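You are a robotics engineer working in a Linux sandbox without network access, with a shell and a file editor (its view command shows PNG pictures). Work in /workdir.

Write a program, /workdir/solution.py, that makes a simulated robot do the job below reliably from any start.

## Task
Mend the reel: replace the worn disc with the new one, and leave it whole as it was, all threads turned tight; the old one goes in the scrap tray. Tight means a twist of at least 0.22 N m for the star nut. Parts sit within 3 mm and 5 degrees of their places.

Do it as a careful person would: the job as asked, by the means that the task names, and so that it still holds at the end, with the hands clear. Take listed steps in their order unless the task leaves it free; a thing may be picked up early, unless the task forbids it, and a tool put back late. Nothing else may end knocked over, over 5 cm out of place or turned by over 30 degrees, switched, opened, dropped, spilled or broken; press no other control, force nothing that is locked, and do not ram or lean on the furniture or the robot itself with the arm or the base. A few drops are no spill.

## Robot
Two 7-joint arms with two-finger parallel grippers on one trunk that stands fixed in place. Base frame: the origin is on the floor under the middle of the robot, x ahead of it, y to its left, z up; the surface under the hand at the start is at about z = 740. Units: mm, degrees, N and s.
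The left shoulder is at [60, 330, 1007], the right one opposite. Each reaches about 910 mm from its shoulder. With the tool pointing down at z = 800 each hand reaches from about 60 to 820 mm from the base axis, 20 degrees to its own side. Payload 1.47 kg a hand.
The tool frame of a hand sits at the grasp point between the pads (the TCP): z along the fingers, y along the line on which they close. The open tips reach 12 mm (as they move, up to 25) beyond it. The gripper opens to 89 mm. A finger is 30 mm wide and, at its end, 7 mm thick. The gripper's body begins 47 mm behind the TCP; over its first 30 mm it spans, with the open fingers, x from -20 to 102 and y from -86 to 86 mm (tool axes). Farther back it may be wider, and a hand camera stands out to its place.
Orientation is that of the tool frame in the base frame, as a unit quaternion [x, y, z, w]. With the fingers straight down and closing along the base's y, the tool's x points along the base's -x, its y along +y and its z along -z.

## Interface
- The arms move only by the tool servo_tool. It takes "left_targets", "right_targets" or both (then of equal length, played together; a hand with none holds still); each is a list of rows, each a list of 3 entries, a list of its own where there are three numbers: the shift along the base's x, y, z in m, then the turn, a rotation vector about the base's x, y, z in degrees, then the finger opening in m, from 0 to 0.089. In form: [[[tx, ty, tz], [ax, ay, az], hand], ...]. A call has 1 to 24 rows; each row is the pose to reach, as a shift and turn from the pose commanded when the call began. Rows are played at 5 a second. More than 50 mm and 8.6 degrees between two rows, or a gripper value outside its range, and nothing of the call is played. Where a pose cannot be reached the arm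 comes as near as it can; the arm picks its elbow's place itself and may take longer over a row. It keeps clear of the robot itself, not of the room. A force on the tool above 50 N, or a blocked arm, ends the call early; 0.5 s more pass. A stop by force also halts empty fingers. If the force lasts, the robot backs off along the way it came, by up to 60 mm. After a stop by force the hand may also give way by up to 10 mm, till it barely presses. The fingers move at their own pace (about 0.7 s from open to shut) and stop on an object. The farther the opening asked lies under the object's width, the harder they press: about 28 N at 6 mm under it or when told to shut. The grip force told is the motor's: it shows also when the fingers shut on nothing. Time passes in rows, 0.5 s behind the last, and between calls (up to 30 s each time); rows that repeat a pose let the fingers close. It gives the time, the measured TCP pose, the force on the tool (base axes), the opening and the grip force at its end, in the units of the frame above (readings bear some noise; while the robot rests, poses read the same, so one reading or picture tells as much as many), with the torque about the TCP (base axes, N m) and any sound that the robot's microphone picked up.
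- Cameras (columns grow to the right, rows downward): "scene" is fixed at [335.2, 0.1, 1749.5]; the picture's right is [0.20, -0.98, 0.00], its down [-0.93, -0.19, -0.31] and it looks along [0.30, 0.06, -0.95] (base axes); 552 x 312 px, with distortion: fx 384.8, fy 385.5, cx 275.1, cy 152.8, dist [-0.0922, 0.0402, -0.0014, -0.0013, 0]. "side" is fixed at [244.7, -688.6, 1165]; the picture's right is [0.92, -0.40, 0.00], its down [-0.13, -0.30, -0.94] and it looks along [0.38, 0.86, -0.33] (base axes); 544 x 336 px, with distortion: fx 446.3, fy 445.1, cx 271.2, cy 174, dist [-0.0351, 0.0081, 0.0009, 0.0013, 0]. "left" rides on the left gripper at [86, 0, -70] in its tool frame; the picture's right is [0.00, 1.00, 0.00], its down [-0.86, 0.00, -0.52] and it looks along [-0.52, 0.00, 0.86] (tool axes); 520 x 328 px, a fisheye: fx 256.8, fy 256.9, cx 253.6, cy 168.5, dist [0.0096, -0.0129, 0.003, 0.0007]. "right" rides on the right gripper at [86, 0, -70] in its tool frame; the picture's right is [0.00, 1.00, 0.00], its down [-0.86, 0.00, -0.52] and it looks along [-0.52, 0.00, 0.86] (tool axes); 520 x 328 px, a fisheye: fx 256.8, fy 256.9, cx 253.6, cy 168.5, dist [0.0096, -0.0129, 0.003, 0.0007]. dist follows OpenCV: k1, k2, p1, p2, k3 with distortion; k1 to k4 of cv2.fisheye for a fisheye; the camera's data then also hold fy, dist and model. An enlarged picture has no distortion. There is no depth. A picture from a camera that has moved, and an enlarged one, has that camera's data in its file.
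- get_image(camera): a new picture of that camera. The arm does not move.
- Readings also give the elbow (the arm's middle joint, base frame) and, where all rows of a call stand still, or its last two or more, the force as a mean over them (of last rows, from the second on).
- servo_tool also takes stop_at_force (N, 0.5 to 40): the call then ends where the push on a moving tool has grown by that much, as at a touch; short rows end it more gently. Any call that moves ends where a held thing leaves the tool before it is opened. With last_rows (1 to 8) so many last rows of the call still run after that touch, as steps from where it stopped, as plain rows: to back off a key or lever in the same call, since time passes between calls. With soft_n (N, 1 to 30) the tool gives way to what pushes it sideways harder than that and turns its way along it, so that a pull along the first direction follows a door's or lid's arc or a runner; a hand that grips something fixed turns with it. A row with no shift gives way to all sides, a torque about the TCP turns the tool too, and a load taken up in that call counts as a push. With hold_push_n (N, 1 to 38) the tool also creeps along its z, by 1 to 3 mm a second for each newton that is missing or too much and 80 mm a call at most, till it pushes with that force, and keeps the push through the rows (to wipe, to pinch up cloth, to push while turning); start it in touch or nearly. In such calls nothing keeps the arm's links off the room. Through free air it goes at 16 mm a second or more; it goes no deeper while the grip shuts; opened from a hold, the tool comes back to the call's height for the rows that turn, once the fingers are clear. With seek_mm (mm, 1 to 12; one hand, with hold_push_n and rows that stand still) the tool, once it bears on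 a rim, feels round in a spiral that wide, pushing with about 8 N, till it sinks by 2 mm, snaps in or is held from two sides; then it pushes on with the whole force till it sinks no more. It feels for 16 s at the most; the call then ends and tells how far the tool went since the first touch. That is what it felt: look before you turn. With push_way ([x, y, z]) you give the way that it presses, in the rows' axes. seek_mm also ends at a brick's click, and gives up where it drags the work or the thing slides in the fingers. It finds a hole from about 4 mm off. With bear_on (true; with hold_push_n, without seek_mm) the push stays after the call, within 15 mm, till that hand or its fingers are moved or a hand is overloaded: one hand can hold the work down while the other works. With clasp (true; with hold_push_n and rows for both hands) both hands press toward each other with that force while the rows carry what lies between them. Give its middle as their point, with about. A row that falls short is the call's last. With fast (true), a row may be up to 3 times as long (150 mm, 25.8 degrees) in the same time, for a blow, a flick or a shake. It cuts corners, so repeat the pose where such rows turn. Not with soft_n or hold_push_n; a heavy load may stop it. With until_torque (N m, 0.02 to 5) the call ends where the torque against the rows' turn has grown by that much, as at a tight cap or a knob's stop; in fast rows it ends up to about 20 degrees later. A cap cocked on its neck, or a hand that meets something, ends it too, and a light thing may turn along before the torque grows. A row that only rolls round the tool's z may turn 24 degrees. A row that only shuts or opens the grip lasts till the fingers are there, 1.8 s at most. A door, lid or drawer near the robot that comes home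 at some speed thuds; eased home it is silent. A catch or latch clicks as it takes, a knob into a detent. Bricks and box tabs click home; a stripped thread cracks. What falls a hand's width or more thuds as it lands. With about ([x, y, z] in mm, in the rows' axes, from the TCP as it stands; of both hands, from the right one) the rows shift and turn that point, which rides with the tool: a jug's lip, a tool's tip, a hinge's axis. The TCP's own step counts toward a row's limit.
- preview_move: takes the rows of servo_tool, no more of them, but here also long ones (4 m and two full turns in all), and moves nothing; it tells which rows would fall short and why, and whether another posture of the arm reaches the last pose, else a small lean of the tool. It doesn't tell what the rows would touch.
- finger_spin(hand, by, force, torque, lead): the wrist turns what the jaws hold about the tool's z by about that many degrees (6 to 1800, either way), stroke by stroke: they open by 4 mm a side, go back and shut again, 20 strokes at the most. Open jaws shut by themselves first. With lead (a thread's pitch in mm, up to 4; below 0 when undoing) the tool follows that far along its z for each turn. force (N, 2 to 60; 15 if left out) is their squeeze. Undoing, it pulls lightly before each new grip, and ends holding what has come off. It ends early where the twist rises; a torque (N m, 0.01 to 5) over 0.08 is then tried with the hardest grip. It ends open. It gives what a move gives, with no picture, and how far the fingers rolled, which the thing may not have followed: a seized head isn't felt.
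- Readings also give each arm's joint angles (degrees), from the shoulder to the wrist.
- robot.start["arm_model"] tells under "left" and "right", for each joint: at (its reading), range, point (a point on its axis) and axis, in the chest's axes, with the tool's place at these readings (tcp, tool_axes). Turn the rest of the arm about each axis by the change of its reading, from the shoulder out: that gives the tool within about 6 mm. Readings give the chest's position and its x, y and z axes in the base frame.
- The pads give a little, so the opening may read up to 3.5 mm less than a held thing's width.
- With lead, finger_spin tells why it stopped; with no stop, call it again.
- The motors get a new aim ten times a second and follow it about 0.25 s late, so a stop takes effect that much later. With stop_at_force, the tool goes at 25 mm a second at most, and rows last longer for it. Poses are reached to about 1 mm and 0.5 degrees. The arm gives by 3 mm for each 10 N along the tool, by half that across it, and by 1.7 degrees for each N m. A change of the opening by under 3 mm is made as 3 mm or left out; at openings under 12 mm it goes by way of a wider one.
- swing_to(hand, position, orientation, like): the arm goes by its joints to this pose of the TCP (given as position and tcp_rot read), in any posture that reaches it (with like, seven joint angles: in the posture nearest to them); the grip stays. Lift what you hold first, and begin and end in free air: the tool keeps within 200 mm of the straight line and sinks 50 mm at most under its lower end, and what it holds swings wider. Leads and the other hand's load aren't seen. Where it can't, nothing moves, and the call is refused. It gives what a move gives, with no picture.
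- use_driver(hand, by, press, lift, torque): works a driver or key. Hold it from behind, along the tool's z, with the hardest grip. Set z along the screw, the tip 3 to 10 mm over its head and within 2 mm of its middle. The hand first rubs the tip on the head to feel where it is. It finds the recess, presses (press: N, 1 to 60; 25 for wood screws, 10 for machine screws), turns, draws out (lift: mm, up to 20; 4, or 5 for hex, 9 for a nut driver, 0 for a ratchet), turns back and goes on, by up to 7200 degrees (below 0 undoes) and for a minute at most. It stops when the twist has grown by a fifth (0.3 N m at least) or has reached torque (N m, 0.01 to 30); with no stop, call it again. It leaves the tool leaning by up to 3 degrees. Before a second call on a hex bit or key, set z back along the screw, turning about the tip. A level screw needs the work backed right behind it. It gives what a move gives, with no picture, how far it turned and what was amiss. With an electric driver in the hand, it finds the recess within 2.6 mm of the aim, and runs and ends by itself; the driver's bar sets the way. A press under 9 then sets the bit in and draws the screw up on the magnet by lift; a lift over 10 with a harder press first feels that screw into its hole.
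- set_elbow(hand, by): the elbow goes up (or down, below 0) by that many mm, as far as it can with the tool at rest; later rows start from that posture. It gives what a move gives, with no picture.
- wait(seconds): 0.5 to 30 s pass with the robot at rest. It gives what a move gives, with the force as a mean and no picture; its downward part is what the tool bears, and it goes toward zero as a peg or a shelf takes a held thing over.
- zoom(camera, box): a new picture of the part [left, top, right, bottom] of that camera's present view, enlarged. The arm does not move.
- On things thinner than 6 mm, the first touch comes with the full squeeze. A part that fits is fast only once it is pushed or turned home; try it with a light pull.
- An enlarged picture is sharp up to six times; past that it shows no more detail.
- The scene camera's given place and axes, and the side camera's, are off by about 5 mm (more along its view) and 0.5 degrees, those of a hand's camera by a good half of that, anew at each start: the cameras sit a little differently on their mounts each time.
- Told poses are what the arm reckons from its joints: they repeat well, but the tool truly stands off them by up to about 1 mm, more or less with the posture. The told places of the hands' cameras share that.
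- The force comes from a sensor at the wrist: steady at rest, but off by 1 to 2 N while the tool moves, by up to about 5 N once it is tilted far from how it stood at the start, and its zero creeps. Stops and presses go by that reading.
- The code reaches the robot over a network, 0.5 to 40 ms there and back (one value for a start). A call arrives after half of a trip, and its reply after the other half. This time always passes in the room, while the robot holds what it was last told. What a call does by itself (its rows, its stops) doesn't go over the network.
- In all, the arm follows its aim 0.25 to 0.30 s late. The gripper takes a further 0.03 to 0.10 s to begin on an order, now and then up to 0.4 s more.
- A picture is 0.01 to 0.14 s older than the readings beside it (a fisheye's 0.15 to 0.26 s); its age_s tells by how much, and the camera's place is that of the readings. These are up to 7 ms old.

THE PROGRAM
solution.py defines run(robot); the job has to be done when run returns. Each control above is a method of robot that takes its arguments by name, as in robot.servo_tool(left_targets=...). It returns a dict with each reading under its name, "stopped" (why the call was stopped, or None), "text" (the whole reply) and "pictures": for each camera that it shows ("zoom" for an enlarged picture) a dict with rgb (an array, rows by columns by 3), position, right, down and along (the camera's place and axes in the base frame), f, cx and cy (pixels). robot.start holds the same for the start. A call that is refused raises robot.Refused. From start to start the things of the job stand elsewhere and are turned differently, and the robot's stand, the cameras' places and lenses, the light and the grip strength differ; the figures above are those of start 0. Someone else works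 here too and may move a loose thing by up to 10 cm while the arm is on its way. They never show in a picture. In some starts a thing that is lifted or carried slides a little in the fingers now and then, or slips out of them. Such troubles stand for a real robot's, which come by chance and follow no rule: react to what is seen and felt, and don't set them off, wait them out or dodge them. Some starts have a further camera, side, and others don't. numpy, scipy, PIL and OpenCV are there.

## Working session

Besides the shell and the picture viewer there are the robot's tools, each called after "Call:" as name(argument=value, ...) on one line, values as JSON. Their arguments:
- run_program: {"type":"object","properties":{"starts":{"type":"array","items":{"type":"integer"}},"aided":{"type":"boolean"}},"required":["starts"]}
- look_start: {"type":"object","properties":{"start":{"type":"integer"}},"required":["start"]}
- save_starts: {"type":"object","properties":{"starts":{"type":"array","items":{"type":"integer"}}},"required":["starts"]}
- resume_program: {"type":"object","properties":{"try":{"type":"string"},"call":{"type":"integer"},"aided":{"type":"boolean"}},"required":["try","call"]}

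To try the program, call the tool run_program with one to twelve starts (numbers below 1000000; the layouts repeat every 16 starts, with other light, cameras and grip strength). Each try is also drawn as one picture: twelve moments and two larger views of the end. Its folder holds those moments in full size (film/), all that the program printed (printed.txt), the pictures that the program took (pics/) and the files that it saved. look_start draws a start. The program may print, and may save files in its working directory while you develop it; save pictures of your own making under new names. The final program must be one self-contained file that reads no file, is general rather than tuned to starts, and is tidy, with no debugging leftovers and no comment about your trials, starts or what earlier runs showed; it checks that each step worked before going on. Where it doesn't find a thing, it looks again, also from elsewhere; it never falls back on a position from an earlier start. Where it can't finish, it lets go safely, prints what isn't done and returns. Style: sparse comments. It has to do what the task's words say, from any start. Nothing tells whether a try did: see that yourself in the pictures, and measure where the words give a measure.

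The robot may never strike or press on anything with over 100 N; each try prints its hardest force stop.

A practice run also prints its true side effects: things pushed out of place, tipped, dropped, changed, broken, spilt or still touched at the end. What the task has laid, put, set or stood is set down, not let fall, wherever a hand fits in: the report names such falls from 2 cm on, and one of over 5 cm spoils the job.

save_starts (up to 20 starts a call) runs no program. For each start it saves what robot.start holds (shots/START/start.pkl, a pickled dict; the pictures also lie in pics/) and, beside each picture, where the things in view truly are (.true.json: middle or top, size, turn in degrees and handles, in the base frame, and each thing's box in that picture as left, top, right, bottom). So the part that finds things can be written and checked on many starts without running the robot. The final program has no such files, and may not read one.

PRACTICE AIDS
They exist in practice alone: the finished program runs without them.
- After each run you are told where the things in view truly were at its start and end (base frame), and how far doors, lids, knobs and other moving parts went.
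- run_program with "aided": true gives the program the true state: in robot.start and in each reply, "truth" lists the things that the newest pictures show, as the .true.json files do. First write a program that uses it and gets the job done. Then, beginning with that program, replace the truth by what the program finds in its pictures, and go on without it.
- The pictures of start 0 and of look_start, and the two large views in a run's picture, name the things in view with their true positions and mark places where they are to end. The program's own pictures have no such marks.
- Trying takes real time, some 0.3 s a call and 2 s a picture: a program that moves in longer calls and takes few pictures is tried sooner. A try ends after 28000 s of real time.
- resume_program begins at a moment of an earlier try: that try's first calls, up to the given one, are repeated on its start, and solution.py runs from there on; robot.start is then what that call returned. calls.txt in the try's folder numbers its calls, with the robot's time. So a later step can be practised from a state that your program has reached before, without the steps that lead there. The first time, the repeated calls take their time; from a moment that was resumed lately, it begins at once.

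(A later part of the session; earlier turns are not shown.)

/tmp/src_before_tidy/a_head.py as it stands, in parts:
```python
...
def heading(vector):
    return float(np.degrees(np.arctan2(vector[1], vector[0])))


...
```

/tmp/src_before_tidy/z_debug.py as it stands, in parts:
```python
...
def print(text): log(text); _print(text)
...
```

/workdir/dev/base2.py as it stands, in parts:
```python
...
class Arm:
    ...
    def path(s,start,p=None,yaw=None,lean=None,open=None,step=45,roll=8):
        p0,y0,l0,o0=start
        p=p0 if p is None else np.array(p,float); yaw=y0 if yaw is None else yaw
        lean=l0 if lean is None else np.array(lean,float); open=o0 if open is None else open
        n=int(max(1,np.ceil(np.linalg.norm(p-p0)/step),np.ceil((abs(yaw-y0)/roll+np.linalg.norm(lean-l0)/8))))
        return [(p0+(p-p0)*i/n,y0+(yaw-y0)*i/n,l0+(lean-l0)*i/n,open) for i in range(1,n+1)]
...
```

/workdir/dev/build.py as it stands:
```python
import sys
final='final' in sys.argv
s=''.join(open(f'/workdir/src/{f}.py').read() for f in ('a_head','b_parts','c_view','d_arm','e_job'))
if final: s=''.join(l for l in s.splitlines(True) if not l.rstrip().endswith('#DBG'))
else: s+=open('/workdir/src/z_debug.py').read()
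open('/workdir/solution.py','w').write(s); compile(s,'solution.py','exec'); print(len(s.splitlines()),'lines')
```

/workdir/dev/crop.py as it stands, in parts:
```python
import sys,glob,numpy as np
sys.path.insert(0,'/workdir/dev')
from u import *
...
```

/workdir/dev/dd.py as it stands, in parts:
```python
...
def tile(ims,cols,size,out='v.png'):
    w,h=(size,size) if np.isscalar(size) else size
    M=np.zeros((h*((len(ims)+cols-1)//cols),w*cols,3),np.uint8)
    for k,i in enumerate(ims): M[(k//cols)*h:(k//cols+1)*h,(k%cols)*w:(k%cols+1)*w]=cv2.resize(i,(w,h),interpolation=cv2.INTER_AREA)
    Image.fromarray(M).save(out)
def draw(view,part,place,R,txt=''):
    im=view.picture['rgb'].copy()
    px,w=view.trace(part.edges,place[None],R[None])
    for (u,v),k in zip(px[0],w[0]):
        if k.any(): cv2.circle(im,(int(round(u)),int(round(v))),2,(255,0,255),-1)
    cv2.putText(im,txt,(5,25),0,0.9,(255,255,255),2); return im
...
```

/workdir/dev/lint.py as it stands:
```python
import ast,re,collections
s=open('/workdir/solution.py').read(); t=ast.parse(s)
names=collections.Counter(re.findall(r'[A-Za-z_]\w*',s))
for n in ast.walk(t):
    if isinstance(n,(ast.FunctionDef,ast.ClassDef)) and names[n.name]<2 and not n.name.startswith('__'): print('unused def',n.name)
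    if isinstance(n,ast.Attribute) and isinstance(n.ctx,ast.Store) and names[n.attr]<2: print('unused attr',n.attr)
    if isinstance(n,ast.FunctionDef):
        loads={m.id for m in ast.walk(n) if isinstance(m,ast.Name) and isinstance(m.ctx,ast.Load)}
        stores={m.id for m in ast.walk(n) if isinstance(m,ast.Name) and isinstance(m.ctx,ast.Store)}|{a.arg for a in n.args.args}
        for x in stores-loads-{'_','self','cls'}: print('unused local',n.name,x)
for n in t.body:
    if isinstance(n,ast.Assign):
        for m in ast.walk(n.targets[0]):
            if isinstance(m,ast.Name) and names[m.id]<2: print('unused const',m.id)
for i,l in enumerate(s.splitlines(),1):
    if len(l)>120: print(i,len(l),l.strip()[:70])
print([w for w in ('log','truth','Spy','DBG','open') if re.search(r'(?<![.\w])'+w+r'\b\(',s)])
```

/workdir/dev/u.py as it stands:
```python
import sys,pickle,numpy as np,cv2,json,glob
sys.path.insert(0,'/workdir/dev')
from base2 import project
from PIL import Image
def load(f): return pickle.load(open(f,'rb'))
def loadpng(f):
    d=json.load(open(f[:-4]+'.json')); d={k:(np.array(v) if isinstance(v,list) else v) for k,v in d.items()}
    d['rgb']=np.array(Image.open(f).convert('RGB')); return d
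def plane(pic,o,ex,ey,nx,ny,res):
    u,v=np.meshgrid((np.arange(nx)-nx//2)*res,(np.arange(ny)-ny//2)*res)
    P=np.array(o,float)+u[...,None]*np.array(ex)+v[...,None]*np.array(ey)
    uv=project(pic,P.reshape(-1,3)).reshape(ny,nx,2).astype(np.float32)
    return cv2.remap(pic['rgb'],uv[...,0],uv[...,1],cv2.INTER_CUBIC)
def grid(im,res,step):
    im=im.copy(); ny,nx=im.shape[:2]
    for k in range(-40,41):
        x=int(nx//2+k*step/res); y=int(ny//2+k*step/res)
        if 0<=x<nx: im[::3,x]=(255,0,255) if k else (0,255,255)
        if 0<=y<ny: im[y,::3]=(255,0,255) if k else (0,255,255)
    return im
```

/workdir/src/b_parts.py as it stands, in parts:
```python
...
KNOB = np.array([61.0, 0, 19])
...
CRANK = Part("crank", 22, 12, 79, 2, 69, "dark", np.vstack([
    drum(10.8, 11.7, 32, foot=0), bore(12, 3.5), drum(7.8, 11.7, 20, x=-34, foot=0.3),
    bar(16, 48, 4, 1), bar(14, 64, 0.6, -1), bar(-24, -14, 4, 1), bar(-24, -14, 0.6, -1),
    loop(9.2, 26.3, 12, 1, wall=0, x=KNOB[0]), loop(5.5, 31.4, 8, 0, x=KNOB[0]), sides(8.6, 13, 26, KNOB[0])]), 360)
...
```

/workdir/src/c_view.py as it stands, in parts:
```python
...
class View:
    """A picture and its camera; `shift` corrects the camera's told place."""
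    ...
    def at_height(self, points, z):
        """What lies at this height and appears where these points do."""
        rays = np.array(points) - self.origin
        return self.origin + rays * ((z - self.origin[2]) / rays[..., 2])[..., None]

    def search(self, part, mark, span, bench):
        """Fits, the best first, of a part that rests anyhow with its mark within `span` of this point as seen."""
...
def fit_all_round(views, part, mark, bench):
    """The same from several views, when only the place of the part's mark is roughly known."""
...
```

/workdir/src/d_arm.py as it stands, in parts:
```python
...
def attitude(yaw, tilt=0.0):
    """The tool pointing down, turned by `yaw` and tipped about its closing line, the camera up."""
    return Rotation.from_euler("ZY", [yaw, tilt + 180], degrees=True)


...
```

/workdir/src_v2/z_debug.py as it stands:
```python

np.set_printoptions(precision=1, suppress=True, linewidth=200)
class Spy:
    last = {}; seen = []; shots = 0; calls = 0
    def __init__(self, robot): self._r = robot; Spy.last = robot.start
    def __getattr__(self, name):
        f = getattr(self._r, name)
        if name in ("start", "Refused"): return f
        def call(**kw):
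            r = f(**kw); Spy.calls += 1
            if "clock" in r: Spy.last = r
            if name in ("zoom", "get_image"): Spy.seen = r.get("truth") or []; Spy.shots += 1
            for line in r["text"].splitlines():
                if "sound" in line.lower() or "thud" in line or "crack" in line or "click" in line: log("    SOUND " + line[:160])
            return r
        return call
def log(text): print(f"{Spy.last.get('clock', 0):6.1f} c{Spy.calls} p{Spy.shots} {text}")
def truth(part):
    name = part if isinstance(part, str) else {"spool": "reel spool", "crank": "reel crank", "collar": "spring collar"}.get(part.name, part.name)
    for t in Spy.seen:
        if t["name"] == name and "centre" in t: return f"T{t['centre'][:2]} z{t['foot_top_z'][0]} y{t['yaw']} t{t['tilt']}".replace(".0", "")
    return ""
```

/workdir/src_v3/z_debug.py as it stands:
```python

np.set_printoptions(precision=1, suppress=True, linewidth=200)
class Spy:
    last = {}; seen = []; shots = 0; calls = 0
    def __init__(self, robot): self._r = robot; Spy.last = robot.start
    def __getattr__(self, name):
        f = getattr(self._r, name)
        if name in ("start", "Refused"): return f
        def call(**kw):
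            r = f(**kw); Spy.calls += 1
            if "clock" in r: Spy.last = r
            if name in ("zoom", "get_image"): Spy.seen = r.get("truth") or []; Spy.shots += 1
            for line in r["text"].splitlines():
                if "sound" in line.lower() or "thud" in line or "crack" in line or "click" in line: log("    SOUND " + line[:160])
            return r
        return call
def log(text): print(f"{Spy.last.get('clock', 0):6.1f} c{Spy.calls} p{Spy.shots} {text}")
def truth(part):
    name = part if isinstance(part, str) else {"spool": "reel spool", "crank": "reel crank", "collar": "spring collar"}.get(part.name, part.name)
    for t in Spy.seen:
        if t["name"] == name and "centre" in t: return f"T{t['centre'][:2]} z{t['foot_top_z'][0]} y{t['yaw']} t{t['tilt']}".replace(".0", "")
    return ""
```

Call:
run_program(starts=[100,101,102,103,104,105,106,107,108,109,110,111])

```text
start 100: the program ran to its end; ended at 459 s after 291 calls; force stops 0; side effects: none; picture: runs/022_start100/film.png
truly, at the start (base frame, mm): new disc middle [476.0, 60.0, 744.0], turned -57.0 degrees; reel spool middle [640.0, 150.0, 802.0], turned -90.0 degrees; reel crank middle [640.0, 136.0, 835.0], turned -90.0 degrees; spring collar middle [640.0, 150.0, 836.0], turned -90.0 degrees; star nut middle [640.0, 150.0, 847.0], turned -90.0 degrees; worn disc middle [640.0, 150.0, 780.0], turned -90.0 degrees; scrap tray top [516.0, -119.0, 744.0], turned -63.0 degrees; scrap tray middle [516.0, -119.0, 752.0], turned -63.0 degrees
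truly, at the end (base frame, mm): new disc middle [640.0, 150.0, 780.0], turned -57.0 degrees; reel spool middle [640.0, 150.0, 802.0], turned -150.0 degrees; reel crank middle [640.0, 137.0, 835.0], turned -92.0 degrees; spring collar middle [640.0, 151.0, 836.0], turned -91.0 degrees; star nut middle [640.0, 150.0, 847.0], turned -70.0 degrees; worn disc middle [509.0, -121.0, 748.0], turned -90.0 degrees; scrap tray top [516.0, -119.0, 744.0], turned -63.0 degrees; scrap tray middle [516.0, -119.0, 752.0], turned -63.0 degrees
The reel is mended.

start 101: the program ran to its end; ended at 453 s after 288 calls; force stops 0; side effects: none; picture: runs/022_start101/film.png
truly, at the start (base frame, mm): new disc middle [601.0, -11.0, 744.0], turned -84.0 degrees; reel spool middle [590.0, 100.0, 802.0], turned -90.0 degrees; reel crank middle [590.0, 86.0, 835.0], turned -90.0 degrees; star nut middle [590.0, 100.0, 847.0], turned -90.0 degrees; scrap tray top [467.0, -69.0, 744.0], turned -105.0 degrees; scrap tray middle [467.0, -69.0, 752.0], turned -105.0 degrees
truly, at the end (base frame, mm): new disc middle [590.0, 100.0, 780.0], turned -166.0 degrees; reel spool middle [590.0, 100.0, 802.0], turned -91.0 degrees; reel crank middle [590.0, 87.0, 835.0], turned -90.0 degrees; spring collar middle [590.0, 100.0, 836.0], turned -92.0 degrees; star nut middle [590.0, 100.0, 847.0], turned 170.0 degrees; worn disc middle [470.0, -64.0, 748.0], turned -90.0 degrees; scrap tray top [467.0, -69.0, 744.0], turned -105.0 degrees
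The reel is mended.

start 102: the program ran to its end; ended at 490 s after 310 calls; force stops 0; side effects: none; picture: runs/022_start102/film.png
truly, at the start (base frame, mm): new disc middle [512.0, -64.0, 744.0], turned -20.0 degrees; reel spool middle [640.0, 100.0, 802.0], turned -90.0 degrees; reel crank middle [640.0, 86.0, 835.0], turned -90.0 degrees; spring collar middle [640.0, 100.0, 836.0], turned -90.0 degrees; star nut middle [640.0, 100.0, 847.0], turned -90.0 degrees; worn disc middle [640.0, 100.0, 780.0], turned -90.0 degrees; scrap tray top [657.0, -142.0, 744.0], turned -67.0 degrees; scrap tray middle [657.0, -142.0, 752.0], turned -67.0 degrees
truly, at the end (base frame, mm): new disc middle [640.0, 100.0, 780.0], turned -15.0 degrees; reel spool middle [640.0, 100.0, 802.0], turned -90.0 degrees; reel crank middle [640.0, 87.0, 835.0], turned -91.0 degrees; spring collar middle [640.0, 101.0, 836.0], turned -101.0 degrees; star nut middle [640.0, 100.0, 847.0], turned -67.0 degrees; worn disc middle [656.0, -142.0, 748.0], turned -90.0 degrees; scrap tray top [657.0, -142.0, 744.0], turned -67.0 degrees
Trying again: the crank slipped out of the fingers
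The reel is mended.

start 103: the program ran to its end; ended at 473 s after 308 calls; force stops 0; side effects: none; picture: runs/022_start103/film.png
truly, at the start (base frame, mm): new disc middle [673.0, -109.0, 744.0], turned 85.0 degrees; reel spool middle [640.0, 100.0, 802.0], turned -90.0 degrees; reel crank middle [640.0, 86.0, 835.0], turned -90.0 degrees; star nut middle [640.0, 100.0, 847.0], turned -90.0 degrees; scrap tray top [559.0, -123.0, 744.0], turned 178.0 degrees; scrap tray middle [559.0, -123.0, 752.0], turned 178.0 degrees
truly, at the end (base frame, mm): new disc middle [640.0, 100.0, 780.0], turned 68.0 degrees; reel spool middle [640.0, 100.0, 802.0], turned -90.0 degrees; reel crank middle [640.0, 87.0, 835.0], turned -90.0 degrees; spring collar middle [640.0, 101.0, 836.0], turned -90.0 degrees; star nut middle [640.0, 100.0, 847.0], turned -130.0 degrees; worn disc middle [557.0, -124.0, 748.0], turned -89.0 degrees; scrap tray top [559.0, -123.0, 744.0], turned 178.0 degrees
The reel is mended.

start 104: the program ran to its end; ended at 527 s after 324 calls; force stops 0; side effects: none; picture: runs/022_start104/film.png
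truly, at the start (base frame, mm): new disc middle [408.0, 42.0, 744.0], turned 70.0 degrees; reel spool middle [590.0, 50.0, 802.0], turned -90.0 degrees; reel crank middle [590.0, 36.0, 835.0], turned -90.0 degrees; spring collar middle [590.0, 50.0, 836.0], turned -90.0 degrees; star nut middle [590.0, 50.0, 847.0], turned -90.0 degrees; worn disc middle [590.0, 50.0, 780.0], turned -90.0 degrees; scrap tray top [634.0, -238.0, 744.0], turned -121.0 degrees; scrap tray middle [634.0, -238.0, 752.0], turned -121.0 degrees
truly, at the end (base frame, mm): new disc middle [590.0, 50.0, 780.0], turned 77.0 degrees; reel spool middle [590.0, 50.0, 802.0], turned -168.0 degrees; reel crank middle [590.0, 37.0, 835.0], turned -91.0 degrees; spring collar middle [590.0, 51.0, 836.0], turned -88.0 degrees; star nut middle [590.0, 50.0, 847.0], turned 53.0 degrees; worn disc middle [634.0, -237.0, 748.0], turned -69.0 degrees; scrap tray top [634.0, -238.0, 744.0], turned -121.0 degrees; scrap tray middle [634.0, -238.0, 752.0], turned -121.0 degrees
Trying again: the fingers did not close on the new disc
The reel is mended.

start 105: the program ran to its end; ended at 531 s after 353 calls; force stops 0; side effects: none; picture: runs/022_start105/film.png
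truly, at the start (base frame, mm): new disc middle [477.0, -2.0, 744.0], turned 33.0 degrees; reel spool middle [590.0, 50.0, 802.0], turned -90.0 degrees; reel crank middle [590.0, 36.0, 835.0], turned -90.0 degrees; star nut middle [590.0, 50.0, 847.0], turned -90.0 degrees; scrap tray top [574.0, -191.0, 744.0], turned 66.0 degrees
truly, at the end (base frame, mm): new disc middle [590.0, 50.0, 780.0], turned 49.0 degrees; reel spool middle [590.0, 50.0, 802.0], turned -90.0 degrees; reel crank middle [590.0, 37.0, 835.0], turned -93.0 degrees; spring collar middle [590.0, 50.0, 836.0], turned -108.0 degrees; star nut middle [590.0, 50.0, 847.0], turned 46.0 degrees; worn disc middle [572.0, -194.0, 748.0], turned -46.0 degrees; scrap tray top [574.0, -191.0, 744.0], turned 66.0 degrees; scrap tray middle [574.0, -191.0, 752.0], turned 66.0 degrees
Trying again: the worn disc slipped out of the fingers
Trying again: the new disc slipped out of the fingers
Trying again: the star nut has shifted in the fingers
The reel is mended.

start 106: the program ran to its end; ended at 482 s after 300 calls; force stops 0; side effects: none; picture: runs/022_start106/film.png
truly, at the start (base frame, mm): new disc middle [501.0, -183.0, 744.0], turned -138.0 degrees; reel spool middle [590.0, 100.0, 802.0], turned -90.0 degrees; reel crank middle [590.0, 86.0, 835.0], turned -90.0 degrees; spring collar middle [590.0, 100.0, 836.0], turned -90.0 degrees; star nut middle [590.0, 100.0, 847.0], turned -90.0 degrees; worn disc middle [590.0, 100.0, 780.0], turned -90.0 degrees; scrap tray top [691.0, -177.0, 744.0], turned -56.0 degrees
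truly, at the end (base frame, mm): new disc middle [590.0, 100.0, 780.0], turned -125.0 degrees; reel spool middle [590.0, 100.0, 802.0], turned -91.0 degrees; reel crank middle [590.0, 87.0, 835.0], turned -91.0 degrees; spring collar middle [590.0, 100.0, 836.0], turned -92.0 degrees; star nut middle [590.0, 100.0, 847.0], turned 174.0 degrees; worn disc middle [684.0, -178.0, 748.0], turned -60.0 degrees; scrap tray top [691.0, -177.0, 744.0], turned -56.0 degrees
Trying again: the fingers did not close on the new disc
The reel is mended.

start 107: the program ran to its end; ended at 1419 s after 673 calls; force stops 0; side effects: none; picture: runs/022_start107/film.png
truly, at the start (base frame, mm): new disc middle [770.0, -57.0, 744.0], turned -179.0 degrees; reel spool middle [690.0, 150.0, 802.0], turned -90.0 degrees; reel crank middle [690.0, 136.0, 835.0], turned -90.0 degrees; spring collar middle [690.0, 150.0, 836.0], turned -90.0 degrees; star nut middle [690.0, 150.0, 847.0], turned -90.0 degrees; worn disc middle [690.0, 150.0, 780.0], turned -90.0 degrees; scrap tray top [612.0, -79.0, 744.0], turned -61.0 degrees; scrap tray middle [612.0, -79.0, 752.0], turned -61.0 degrees
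truly, at the end (base frame, mm): new disc middle [690.0, 150.0, 780.0], turned -176.0 degrees; reel spool middle [690.0, 150.0, 802.0], turned -95.0 degrees; reel crank middle [690.0, 137.0, 835.0], turned -90.0 degrees; spring collar middle [690.0, 151.0, 836.0], turned -90.0 degrees; star nut middle [690.0, 150.0, 847.0], turned -67.0 degrees; worn disc middle [609.0, -82.0, 748.0], turned -89.0 degrees; scrap tray top [612.0, -79.0, 744.0], turned -61.0 degrees
Trying again: the crank slipped out of the fingers
Trying again: the fingers did not close on the crank
Trying again: the crank slipped out of the fingers
Trying again: the crank slipped out of the fingers
Trying again: the crank slipped out of the fingers
Trying again: the crank slipped out of the fingers
Trying again: the crank slipped out of the fingers
The reel is mended.

start 108: the program ran to its end; ended at 526 s after 324 calls; force stops 0; side effects: none; picture: runs/022_start108/film.png
truly, at the start (base frame, mm): new disc middle [499.0, 51.0, 744.0], turned 4.0 degrees; reel spool middle [590.0, 50.0, 802.0], turned -90.0 degrees; reel crank middle [590.0, 36.0, 835.0], turned -90.0 degrees; spring collar middle [590.0, 50.0, 836.0], turned -90.0 degrees; star nut middle [590.0, 50.0, 847.0], turned -90.0 degrees; worn disc middle [590.0, 50.0, 780.0], turned -90.0 degrees; scrap tray top [589.0, -188.0, 744.0], turned 143.0 degrees; scrap tray middle [589.0, -188.0, 752.0], turned 143.0 degrees
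truly, at the end (base frame, mm): new disc middle [590.0, 50.0, 780.0], turned 4.0 degrees; reel spool middle [590.0, 50.0, 802.0], turned -162.0 degrees; reel crank middle [589.0, 37.0, 835.0], turned -92.0 degrees; spring collar middle [590.0, 51.0, 836.0], turned -91.0 degrees; star nut middle [590.0, 50.0, 847.0], turned -8.0 degrees; worn disc middle [589.0, -188.0, 748.0], turned -83.0 degrees; scrap tray top [589.0, -188.0, 744.0], turned 143.0 degrees; scrap tray middle [589.0, -188.0, 752.0], turned 143.0 degrees
Trying again: the star nut slipped out of the fingers
The reel is mended.

start 109: the program ran to its end; ended at 510 s after 318 calls; force stops 0; side effects: none; picture: runs/022_start109/film.png
truly, at the start (base frame, mm): new disc middle [486.0, 29.0, 744.0], turned 119.0 degrees; reel spool middle [590.0, 150.0, 802.0], turned -90.0 degrees; reel crank middle [590.0, 136.0, 835.0], turned -90.0 degrees; spring collar middle [590.0, 150.0, 836.0], turned -90.0 degrees; star nut middle [590.0, 150.0, 847.0], turned -90.0 degrees; worn disc middle [590.0, 150.0, 780.0], turned -90.0 degrees; scrap tray top [533.0, -116.0, 744.0], turned -170.0 degrees; scrap tray middle [533.0, -116.0, 752.0], turned -170.0 degrees
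truly, at the end (base frame, mm): new disc middle [590.0, 150.0, 780.0], turned 87.0 degrees; reel spool middle [590.0, 150.0, 802.0], turned -91.0 degrees; reel crank middle [589.0, 137.0, 835.0], turned -93.0 degrees; spring collar middle [590.0, 151.0, 836.0], turned -92.0 degrees; star nut middle [590.0, 150.0, 847.0], turned -127.0 degrees; worn disc middle [532.0, -115.0, 748.0], turned -89.0 degrees; scrap tray top [533.0, -116.0, 744.0], turned -170.0 degrees
The reel is mended.

start 110: the program ran to its end; ended at 428 s after 276 calls; force stops 0; side effects: none; picture: runs/022_start110/film.png
truly, at the start (base frame, mm): new disc middle [631.0, 30.0, 744.0], turned 103.0 degrees; reel spool middle [640.0, 200.0, 802.0], turned -90.0 degrees; reel crank middle [640.0, 186.0, 835.0], turned -90.0 degrees; spring collar middle [640.0, 200.0, 836.0], turned -90.0 degrees; star nut middle [640.0, 200.0, 847.0], turned -90.0 degrees; worn disc middle [640.0, 200.0, 780.0], turned -90.0 degrees; scrap tray top [583.0, -89.0, 744.0], turned -114.0 degrees; scrap tray middle [583.0, -89.0, 752.0], turned -114.0 degrees
truly, at the end (base frame, mm): new disc middle [640.0, 200.0, 780.0], turned 110.0 degrees; reel spool middle [640.0, 200.0, 802.0], turned -161.0 degrees; reel crank middle [640.0, 187.0, 835.0], turned -90.0 degrees; spring collar middle [640.0, 201.0, 836.0], turned -91.0 degrees; star nut middle [640.0, 200.0, 847.0], turned 170.0 degrees; worn disc middle [582.0, -93.0, 748.0], turned -89.0 degrees
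The reel is mended.

start 111: the program ran to its end; ended at 435 s after 279 calls; force stops 0; side effects: none; picture: runs/022_start111/film.png
truly, at the start (base frame, mm): new disc middle [607.0, -1.0, 744.0], turned 146.0 degrees; reel spool middle [640.0, 150.0, 802.0], turned -90.0 degrees; reel crank middle [640.0, 136.0, 835.0], turned -90.0 degrees; spring collar middle [640.0, 150.0, 836.0], turned -90.0 degrees; star nut middle [640.0, 150.0, 847.0], turned -90.0 degrees; scrap tray top [560.0, -145.0, 744.0], turned -57.0 degrees; scrap tray middle [560.0, -145.0, 752.0], turned -57.0 degrees
truly, at the end (base frame, mm): new disc middle [640.0, 150.0, 780.0], turned 128.0 degrees; reel spool middle [640.0, 150.0, 802.0], turned -169.0 degrees; reel crank middle [640.0, 137.0, 835.0], turned -91.0 degrees; spring collar middle [640.0, 151.0, 836.0], turned -90.0 degrees; star nut middle [640.0, 150.0, 847.0], turned 173.0 degrees; worn disc middle [562.0, -145.0, 748.0], turned -90.0 degrees; scrap tray top [560.0, -145.0, 744.0], turned -57.0 degrees; scrap tray middle [560.0, -145.0, 752.0], turned -57.0 degrees
The reel is mended.
```

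```bash
cd /workdir; cp solution.py dev/final_022.py; rm -rf dev/src_022; cp -r src dev/src_022; python3 dev/lint.py; ls runs/022_start107; cat runs/022_start107/printed.txt; wc -l runs/022_start107/calls.txt; sed -n 1,3p runs/022_start107/calls.txt | cut -c1-250; grep -n -i "left the tool\|thud" runs/022_start107/calls.txt | cut -c1-200
```

```text
unused def run
[]
calls.txt
film
film.png
pics
printed.txt
solution.py
Trying again: the crank slipped out of the fingers
Trying again: the fingers did not close on the crank
Trying again: the crank slipped out of the fingers
Trying again: the crank slipped out of the fingers
Trying again: the crank slipped out of the fingers
Trying again: the crank slipped out of the fingers
Trying again: the crank slipped out of the fingers
The reel is mended.
673 runs/022_start107/calls.txt
1 3.3 s servo_tool
2 4.0 s servo_tool
3 6.4 s swing_to
```

View /workdir/runs/022_start107/film.png

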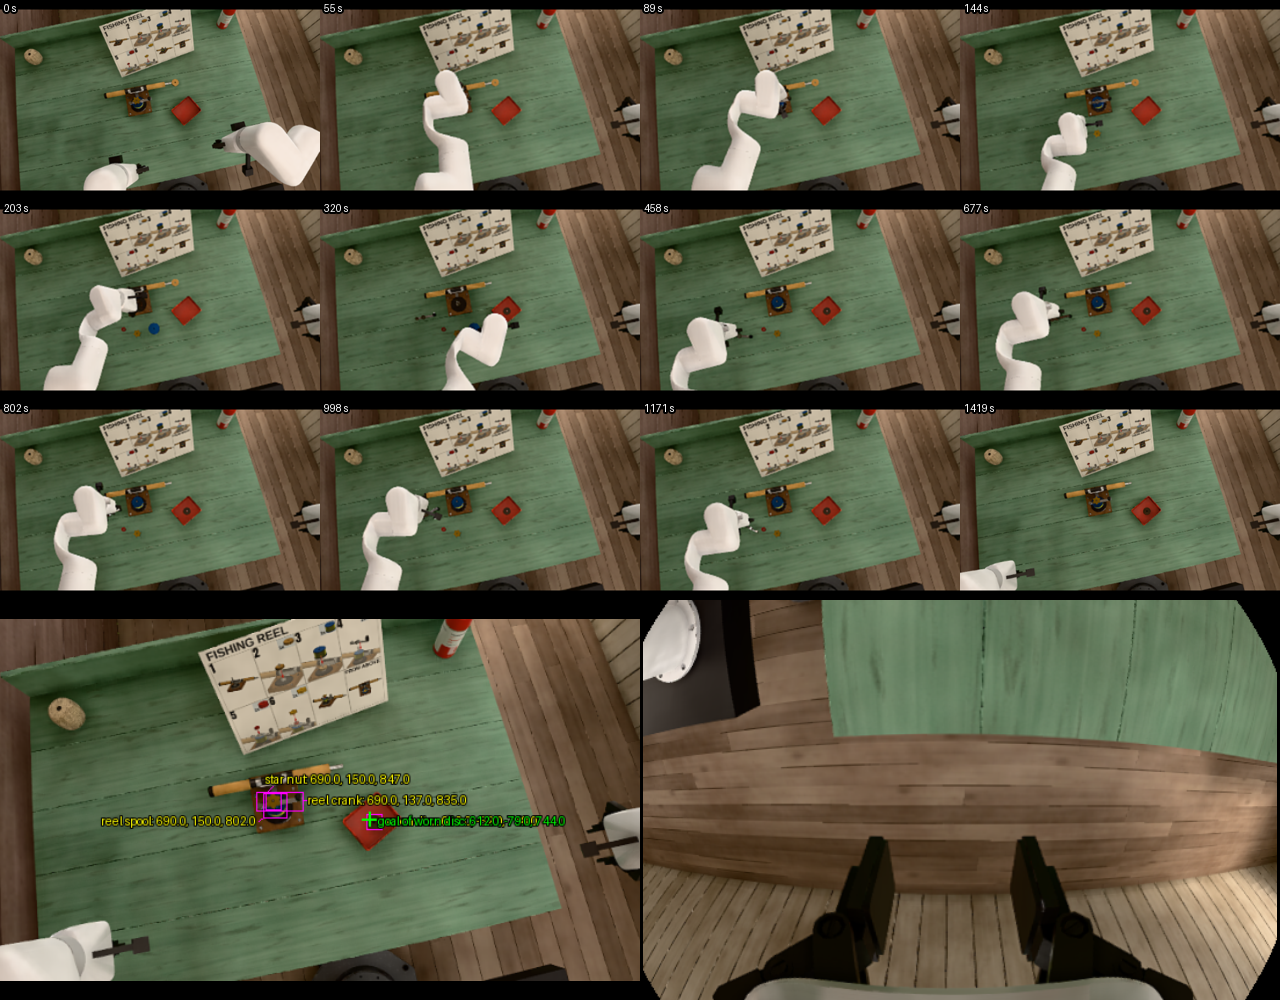

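```bash
cd /workdir; python3 dev/build.py
```

```text
1537 lines
```

Call:
run_program(starts=[107], aided=true)

```text
start 107: the program ran to its end; ended at 517 s after 317 calls; force stops 0; side effects: none; picture: runs/023_start107/film.png
truly, at the start (base frame, mm): new disc middle [770.0, -57.0, 744.0], turned -179.0 degrees; reel spool middle [690.0, 150.0, 802.0], turned -90.0 degrees; reel crank middle [690.0, 136.0, 835.0], turned -90.0 degrees; spring collar middle [690.0, 150.0, 836.0], turned -90.0 degrees; star nut middle [690.0, 150.0, 847.0], turned -90.0 degrees; worn disc middle [690.0, 150.0, 780.0], turned -90.0 degrees; scrap tray top [612.0, -79.0, 744.0], turned -61.0 degrees; scrap tray middle [612.0, -79.0, 752.0], turned -61.0 degrees
truly, at the end (base frame, mm): new disc middle [690.0, 150.0, 780.0], turned -176.0 degrees; reel spool middle [690.0, 150.0, 802.0], turned -90.0 degrees; reel crank middle [690.0, 137.0, 835.0], turned -91.0 degrees; spring collar middle [690.0, 151.0, 836.0], turned -90.0 degrees; star nut middle [690.0, 150.0, 847.0], turned -67.0 degrees; worn disc middle [610.0, -82.0, 748.0], turned -89.0 degrees; scrap tray top [612.0, -79.0, 744.0], turned -61.0 degrees
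The reel is mended.
```

```bash
cd /workdir; python3 dev/build.py final; cmp solution.py dev/final_022.py && echo same; awk '$2>380 && $2<1260 {printf "%s:%d:%s ", $1, $2, substr($4,1,2)}' runs/022_start107/calls.txt | sed 's/:se//g'; echo; ls runs/022_start107/pics/*.png | sed 's/.*\///; s/.png//' | tr '\n' ' '
```

```text
1478 lines
same
236:385 237:385:zo 238:388 239:388:zo 240:392 241:392:zo 242:407:ge 243:411 244:414 245:415 246:415:zo 247:416 248:420 249:421 250:422 251:423 252:424 253:426 254:426:zo 255:426:ge 256:426:zo 257:432 258:432:zo 259:436 260:436:zo 261:440 262:440:zo 263:454:ge 264:458 265:461 266:463 267:463:zo 268:464 269:467 270:468 271:468:zo 272:470 273:471 274:472 275:473 276:473:ge 277:473:zo 278:479 279:479:zo 280:483 281:483:zo 282:487 283:487:zo 284:500:ge 285:504 286:508 287:509 288:509:zo 289:510 290:513 291:514 292:514:zo 293:517 294:517 295:518 296:520 297:520:ge 298:520:zo 299:525 300:525:zo 301:529 302:529:zo 303:533 304:533:zo 305:550 306:553 307:553:zo 308:559 309:559:zo 310:562 311:562:zo 312:566 313:566:zo 314:579:ge 315:582 316:585 317:586 318:590 319:591 320:593 321:594 322:598 323:599 324:602 325:605 326:606 327:607 328:608 329:611 330:611:ge 331:611:zo 332:614:zo 333:618:zo 334:623 335:623:zo 336:627 337:627:zo 338:631 339:631:zo 340:643:ge 341:647 342:650 343:651 344:655 345:656 346:658 347:659 348:662 349:664 350:664 351:666 352:668 353:668:ge 354:668:zo 355:673 356:673:zo 357:677 358:677:zo 359:681 360:681:zo 361:697 362:701 363:701:zo 364:706 365:706:zo 366:710 367:710:zo 368:714 369:714:zo 370:730 371:733 372:733:zo 373:738 374:738:zo 375:742 376:742:zo 377:746 378:746:zo 379:759:ge 380:762 381:766 382:767 383:771 384:772 385:774 386:775 387:778 388:779 389:782 390:785 391:786 392:787 393:788 394:791 395:791:ge 396:792:zo 397:798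 398:798:zo 399:801 400:801:zo 401:805 402:805:zo 403:821 404:824 405:824:zo 406:830 407:830:zo 408:834 409:834:zo 410:837 411:837:zo 412:854 413:857 414:857:zo 415:862 416:862:zo 417:866 418:866:zo 419:870 420:870:zo 421:883:ge 422:887 423:890 424:891 425:895 426:896 427:898 428:899 429:900 430:901 431:901:ge 432:901:zo 433:907 434:907:zo 435:911 436:911:zo 437:914 438:914:zo 439:931 440:934 441:934:zo 442:940 443:940:zo 444:943 445:943:zo 446:947 447:947:zo 448:960:ge 449:964 450:967 451:968 452:972 453:973 454:975 455:976 456:979 457:980 458:983 459:986 460:987 461:989 462:990 463:992 464:992:ge 465:992:zo 466:997 467:997:zo 468:1001 469:1001:zo 470:1005 471:1005:zo 472:1020 473:1024 474:1024:zo 475:1029 476:1029:zo 477:1033 478:1033:zo 479:1037 480:1037:zo 481:1053 482:1057 483:1057:zo 484:1062 485:1062:zo 486:1066 487:1066:zo 488:1070 489:1070:zo 490:1082:ge 491:1086 492:1089 493:1090 494:1094 495:1096 496:1097 497:1098 498:1102 499:1103 500:1106 501:1109 502:1110 503:1111 504:1112 505:1115 506:1115:ge 507:1115:zo 508:1120 509:1120:zo 510:1124 511:1124:zo 512:1128 513:1128:zo 514:1141:ge 515:1146 516:1147 517:1151 518:1152 519:1154 520:1156 521:1157 522:1158 523:1161 524:1161:ge 525:1161:zo 526:1166 527:1166:zo 528:1170 529:1170:zo 530:1174 531:1174:zo 532:1187:ge 533:1192 534:1193 535:1197 536:1198 537:1200 538:1201 539:1205 540:1206 541:1210 542:1212 543:1213 544:1215 545:1216 546:1218 547:1218:ge 548:1218:zo 549:1224 550:1224:zo 551:1227 552:1227:zo 553:1231 554:1231:zo 555:1244:ge 556:1248 557:1249 558:1249:zo 559:1251 560:1254 561:1255 562:1255:zo 563:1258 
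000_left 000_right 000_scene 000_side 006_zoom 009_zoom 012_zoom 019_zoom 021_zoom 092_zoom 094_zoom 107_zoom 110_zoom 123_zoom 125_zoom 138_zoom 140_zoom 147_left 156_zoom 157_left 163_zoom 164_right 171_zoom 185_zoom 186_left 187_zoom 189_zoom 192_zoom 194_zoom 195_left 213_left 214_zoom 216_zoom 217_left 220_zoom 224_zoom 228_zoom 236_zoom 238_zoom 239_left 242_zoom 246_zoom 249_zoom 257_zoom 259_zoom 260_left 263_zoom 267_zoom 273_left 274_zoom 276_zoom 278_zoom 280_zoom 281_left 286_zoom 294_zoom 295_left 296_zoom 299_zoom 301_zoom 303_zoom 304_left 309_zoom 313_zoom 318_left 319_zoom 321_zoom 324_zoom 326_zoom 327_left 332_zoom 336_zoom 341_left 342_zoom 344_zoom 346_zoom 348_zoom 352_zoom 354_zoom 356_zoom 358_zoom 359_left 377_left 378_zoom 379_zoom 380_zoom 382_zoom 384_zoom 386_zoom 387_left 401_left 402_zoom 404_zoom 407_zoom 409_zoom 412_zoom 414_zoom 416_zoom 419_zoom 422_zoom 424_zoom 426_zoom 428_zoom 429_left 446_left 447_zoom 449_zoom 452_zoom 454_zoom 457_zoom 459_zoom 461_zoom 463_zoom 467_zoom 469_zoom 471_zoom 473_zoom 474_left 485_left 486_zoom 488_zoom 490_zoom 492_zoom 495_zoom 497_zoom 499_zoom 502_zoom 503_left 519_left 520_zoom 523_zoom 525_zoom 527_zoom 530_zoom 532_zoom 534_zoom 536_zoom 540_zoom 542_zoom 544_zoom 546_zoom 547_left 564_left 565_zoom 567_zoom 569_zoom 571_zoom 572_left 582_left 583_zoom 585_zoom 588_zoom 590_zoom 591_left 606_left 607_zoom 609_zoom 611_zoom 613_zoom 614_left 618_zoom 622_zoom 625_zoom 632_zoom 634_zoom 635_left 637_zoom 641_zoom 644_zoom 651_zoom 653_zoom 654_left 657_zoom 661_zoom 665_zoom 
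```

```bash
cd /workdir; cat > /tmp/m.py <<'EOF'
import sys; sys.path.insert(0,'/workdir/dev')
from dd import *
ns='257 263 267 274 276 286 294 296 299 309 313 319 321 332 336 342 344 352 354 378 379 380 382 402 404 412 414 422 424 447 449 457 459 467 469 486 488 495 497 520 523 530 532 540 542 565 567 583 585 607'.split()
ims=[]
for n in ns:
    im=np.array(Image.open(f'runs/022_start107/pics/{n}_zoom.png').convert('RGB')); im=cv2.resize(im,(300,300)); cv2.putText(im,n,(5,35),0,1.2,(255,255,255),3); ims.append(im)
tile(ims,10,160)
EOF
python3 /tmp/m.py
```

```text
(no output)
```

View /workdir/v.png

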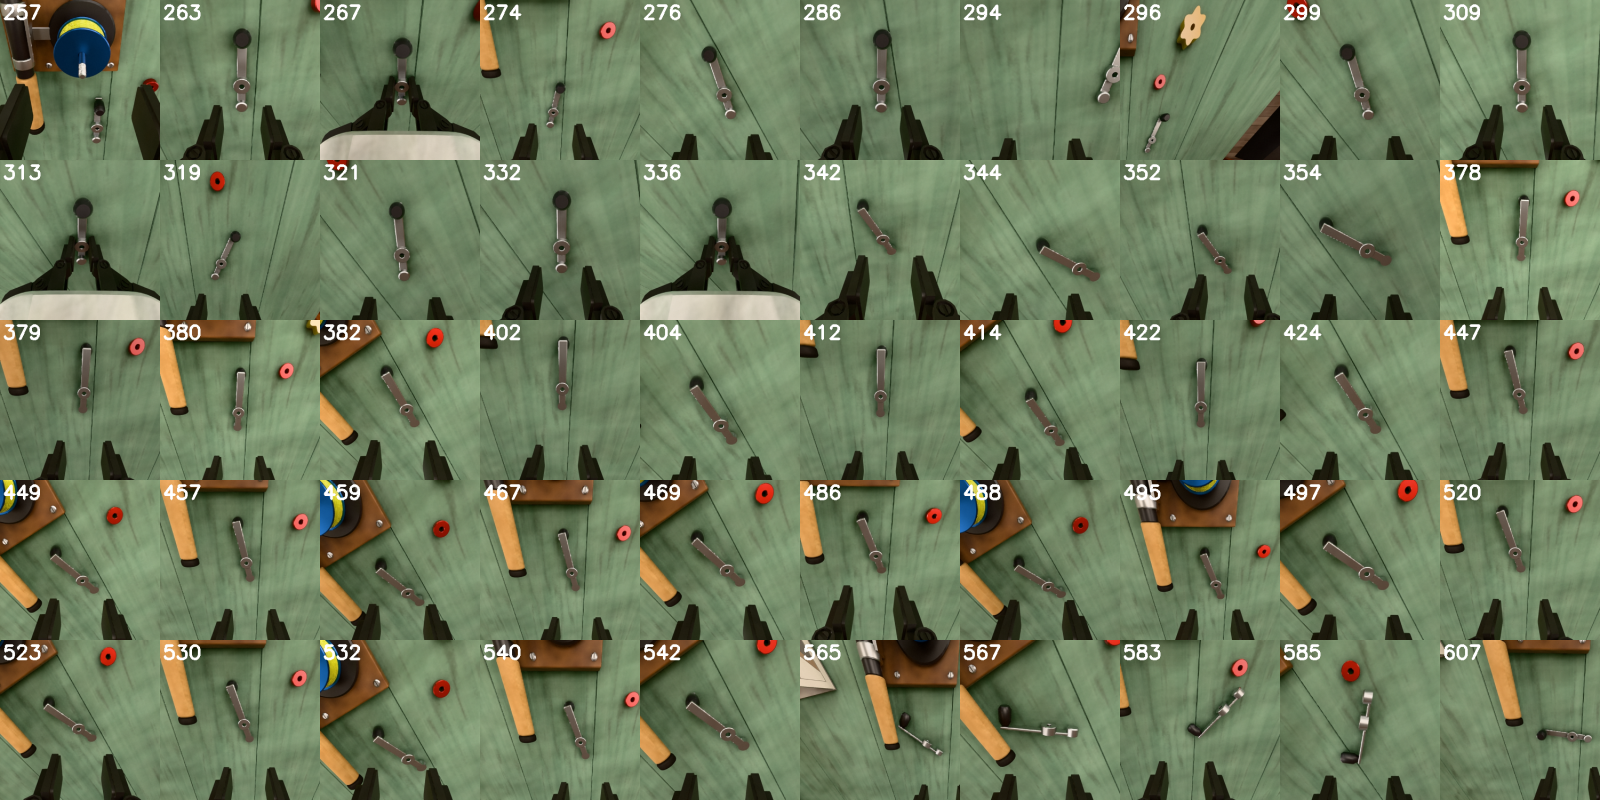

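```bash
cd /workdir; grep "lens error\|bench" runs/023_start107/log.txt; cat > dev/t17.py <<'EOF'
from dd import *
ERR=np.array(eval(sys.argv[1])); BEN=float(sys.argv[2])
def vw(n):
    pic=loadpng(f'runs/022_start107/pics/{n}_zoom.png')
    f=max(g for g in glob.glob('runs/022_start107/pics/*_left.png') if int(g[-12:-9])<n); 
    z=View(pic); 
    # tool turn from the camera's place on the hand: the zoom looks elsewhere, so use the vertical tool and the heading of 'right'
    yaw=heading(z.axes[0])-90
    return View(pic,attitude(yaw).apply(ERR))
def dark(v):
    im=cv2.GaussianBlur(v.picture['rgb'].astype(np.float32).sum(2),(0,0),8); h,w=im.shape; im[int(.68*h):]=999; im[:int(.1*h)]=999; im[:,:int(.2*w)]=999; im[:,int(.8*w):]=999
    y,x=np.unravel_index(np.argmin(im),im.shape); p=v.picture
    ray=v.axes.T@[(x-p['cx'])/p['f'],(y-p['cy'])/p['f'],1]; return v.at_height(v.origin+ray,BEN+12)
ims=[]
for first,three in ((342,(344,346,348)),(352,(354,356,358)),(402,(404,407,409)),(422,(424,426,428)),(447,(449,452,454)),(467,(469,471,473)),(520,(523,525,527)),(540,(542,544,546))):
    v=vw(first); m=dark(v); t0=time.time()
    fits=v.search(CRANK,m,11,BEN); e,s,pl,R=fits[0]
    print(first,'mark',m,[(round(f[1],2),round(f[3][2,2],2)) for f in fits]); ims.append(draw(v,CRANK,pl,R,f'{first} {s:.2f}'))
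    vs=[vw(n) for n in three]
    e,s,pl,R=fit_all_round(vs,CRANK,pl+R@KNOB,BEN); print('    all round',round(s,2),pl,R[:,2],round(heading(R[:,0])),f'{time.time()-t0:.0f}s',flush=True)
    ims+= [draw(x,CRANK,pl,R,f'{s:.2f}') for x in vs]
tile(ims[:16],4,390)
EOF
```

```text
  20.2 c9 p3   lens error left [ 0.  -1.2 -1. ] place [689.4 150.5 841. ]
  26.8 c15 p4   bench 739.64 crank -90.5 score 0.28 tray [608.6 -82.2]
 238.8 c139 p20   lens error right [ 2.3  0.1 -5.6] place [769.9 -57.  739.6]
```

```bash
cd /workdir; python3 dev/t17.py "[0,-1.2,-1.4]" 739.6
```

```text
342 mark [632.77 492.76 751.6 ] [(0.34, np.float64(-0.41)), (0.34, np.float64(-0.43)), (0.36, np.float64(-0.01)), (0.34, np.float64(-0.01)), (0.31, np.float64(-0.88)), (0.28, np.float64(-0.45))]
    all round 0.32 [641.06 396.27 752.03] [-0.9   0.02 -0.44] 91 19s
352 mark [617.56 361.79 751.6 ] [(0.5, np.float64(-0.97)), (0.5, np.float64(-0.97)), (0.5, np.float64(-0.96)), (0.49, np.float64(-0.97)), (0.47, np.float64(-0.98)), (0.36, np.float64(-0.41))]
    all round 0.66 [588.55 420.92 761.82] [ 0.17 -0.15 -0.97] -63 17s
402 mark [672.18 313.8  751.6 ] [(0.62, np.float64(-0.99)), (0.53, np.float64(0.98)), (0.56, np.float64(-0.98)), (0.53, np.float64(0.99)), (0.47, np.float64(-0.91)), (0.47, np.float64(-0.87))]
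    all round 0.65 [660.66 366.93 761.25] [ 0.06 -0.2  -0.98] -90 18s
422 mark [673.02 315.86 751.6 ] [(0.61, np.float64(-0.99)), (0.55, np.float64(0.98)), (0.53, np.float64(-0.92)), (0.53, np.float64(0.99)), (0.46, np.float64(-0.77)), (0.47, np.float64(-0.89))]
    all round 0.68 [660.69 367.09 761.4 ] [ 0.03 -0.2  -0.98] -90 19s
447 mark [682.56 243.42 751.6 ] [(0.59, np.float64(-0.97)), (0.59, np.float64(-0.98)), (0.59, np.float64(-0.98)), (0.53, np.float64(0.98)), (0.52, np.float64(0.95)), (0.52, np.float64(0.99))]
    all round 0.61 [670.1  311.39 761.57] [-0.13 -0.23 -0.97] -77 19s
467 mark [747.26 211.71 751.6 ] [(0.34, np.float64(0.23)), (0.32, np.float64(0.21)), (0.31, np.float64(0.14)), (0.29, np.float64(-0.42)), (0.28, np.float64(-0.37)), (0.25, np.float64(0.16))]
    all round 0.31 [682.37 214.48 746.29] [ 0.   -0.9   0.43] -1 22s
520 mark [688.41 252.72 751.6 ] [(0.58, np.float64(-0.98)), (0.58, np.float64(-0.98)), (0.52, np.float64(0.98)), (0.54, np.float64(-0.98)), (0.51, np.float64(0.97)), (0.52, np.float64(0.99))]
    all round 0.6 [670.59 318.72 760.85] [-0.03 -0.22 -0.98] -72 19s
540 mark [744.37 212.04 751.6 ] [(0.35, np.float64(0.29)), (0.31, np.float64(-0.38)), (0.29, np.float64(-0.37)), (0.28, np.float64(0.06)), (0.28, np.float64(-0.39)), (0.26, np.float64(0.15))]
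    all round 0.28 [686.5  214.72 747.56] [ 0.01 -0.89  0.46] 2 21s
```

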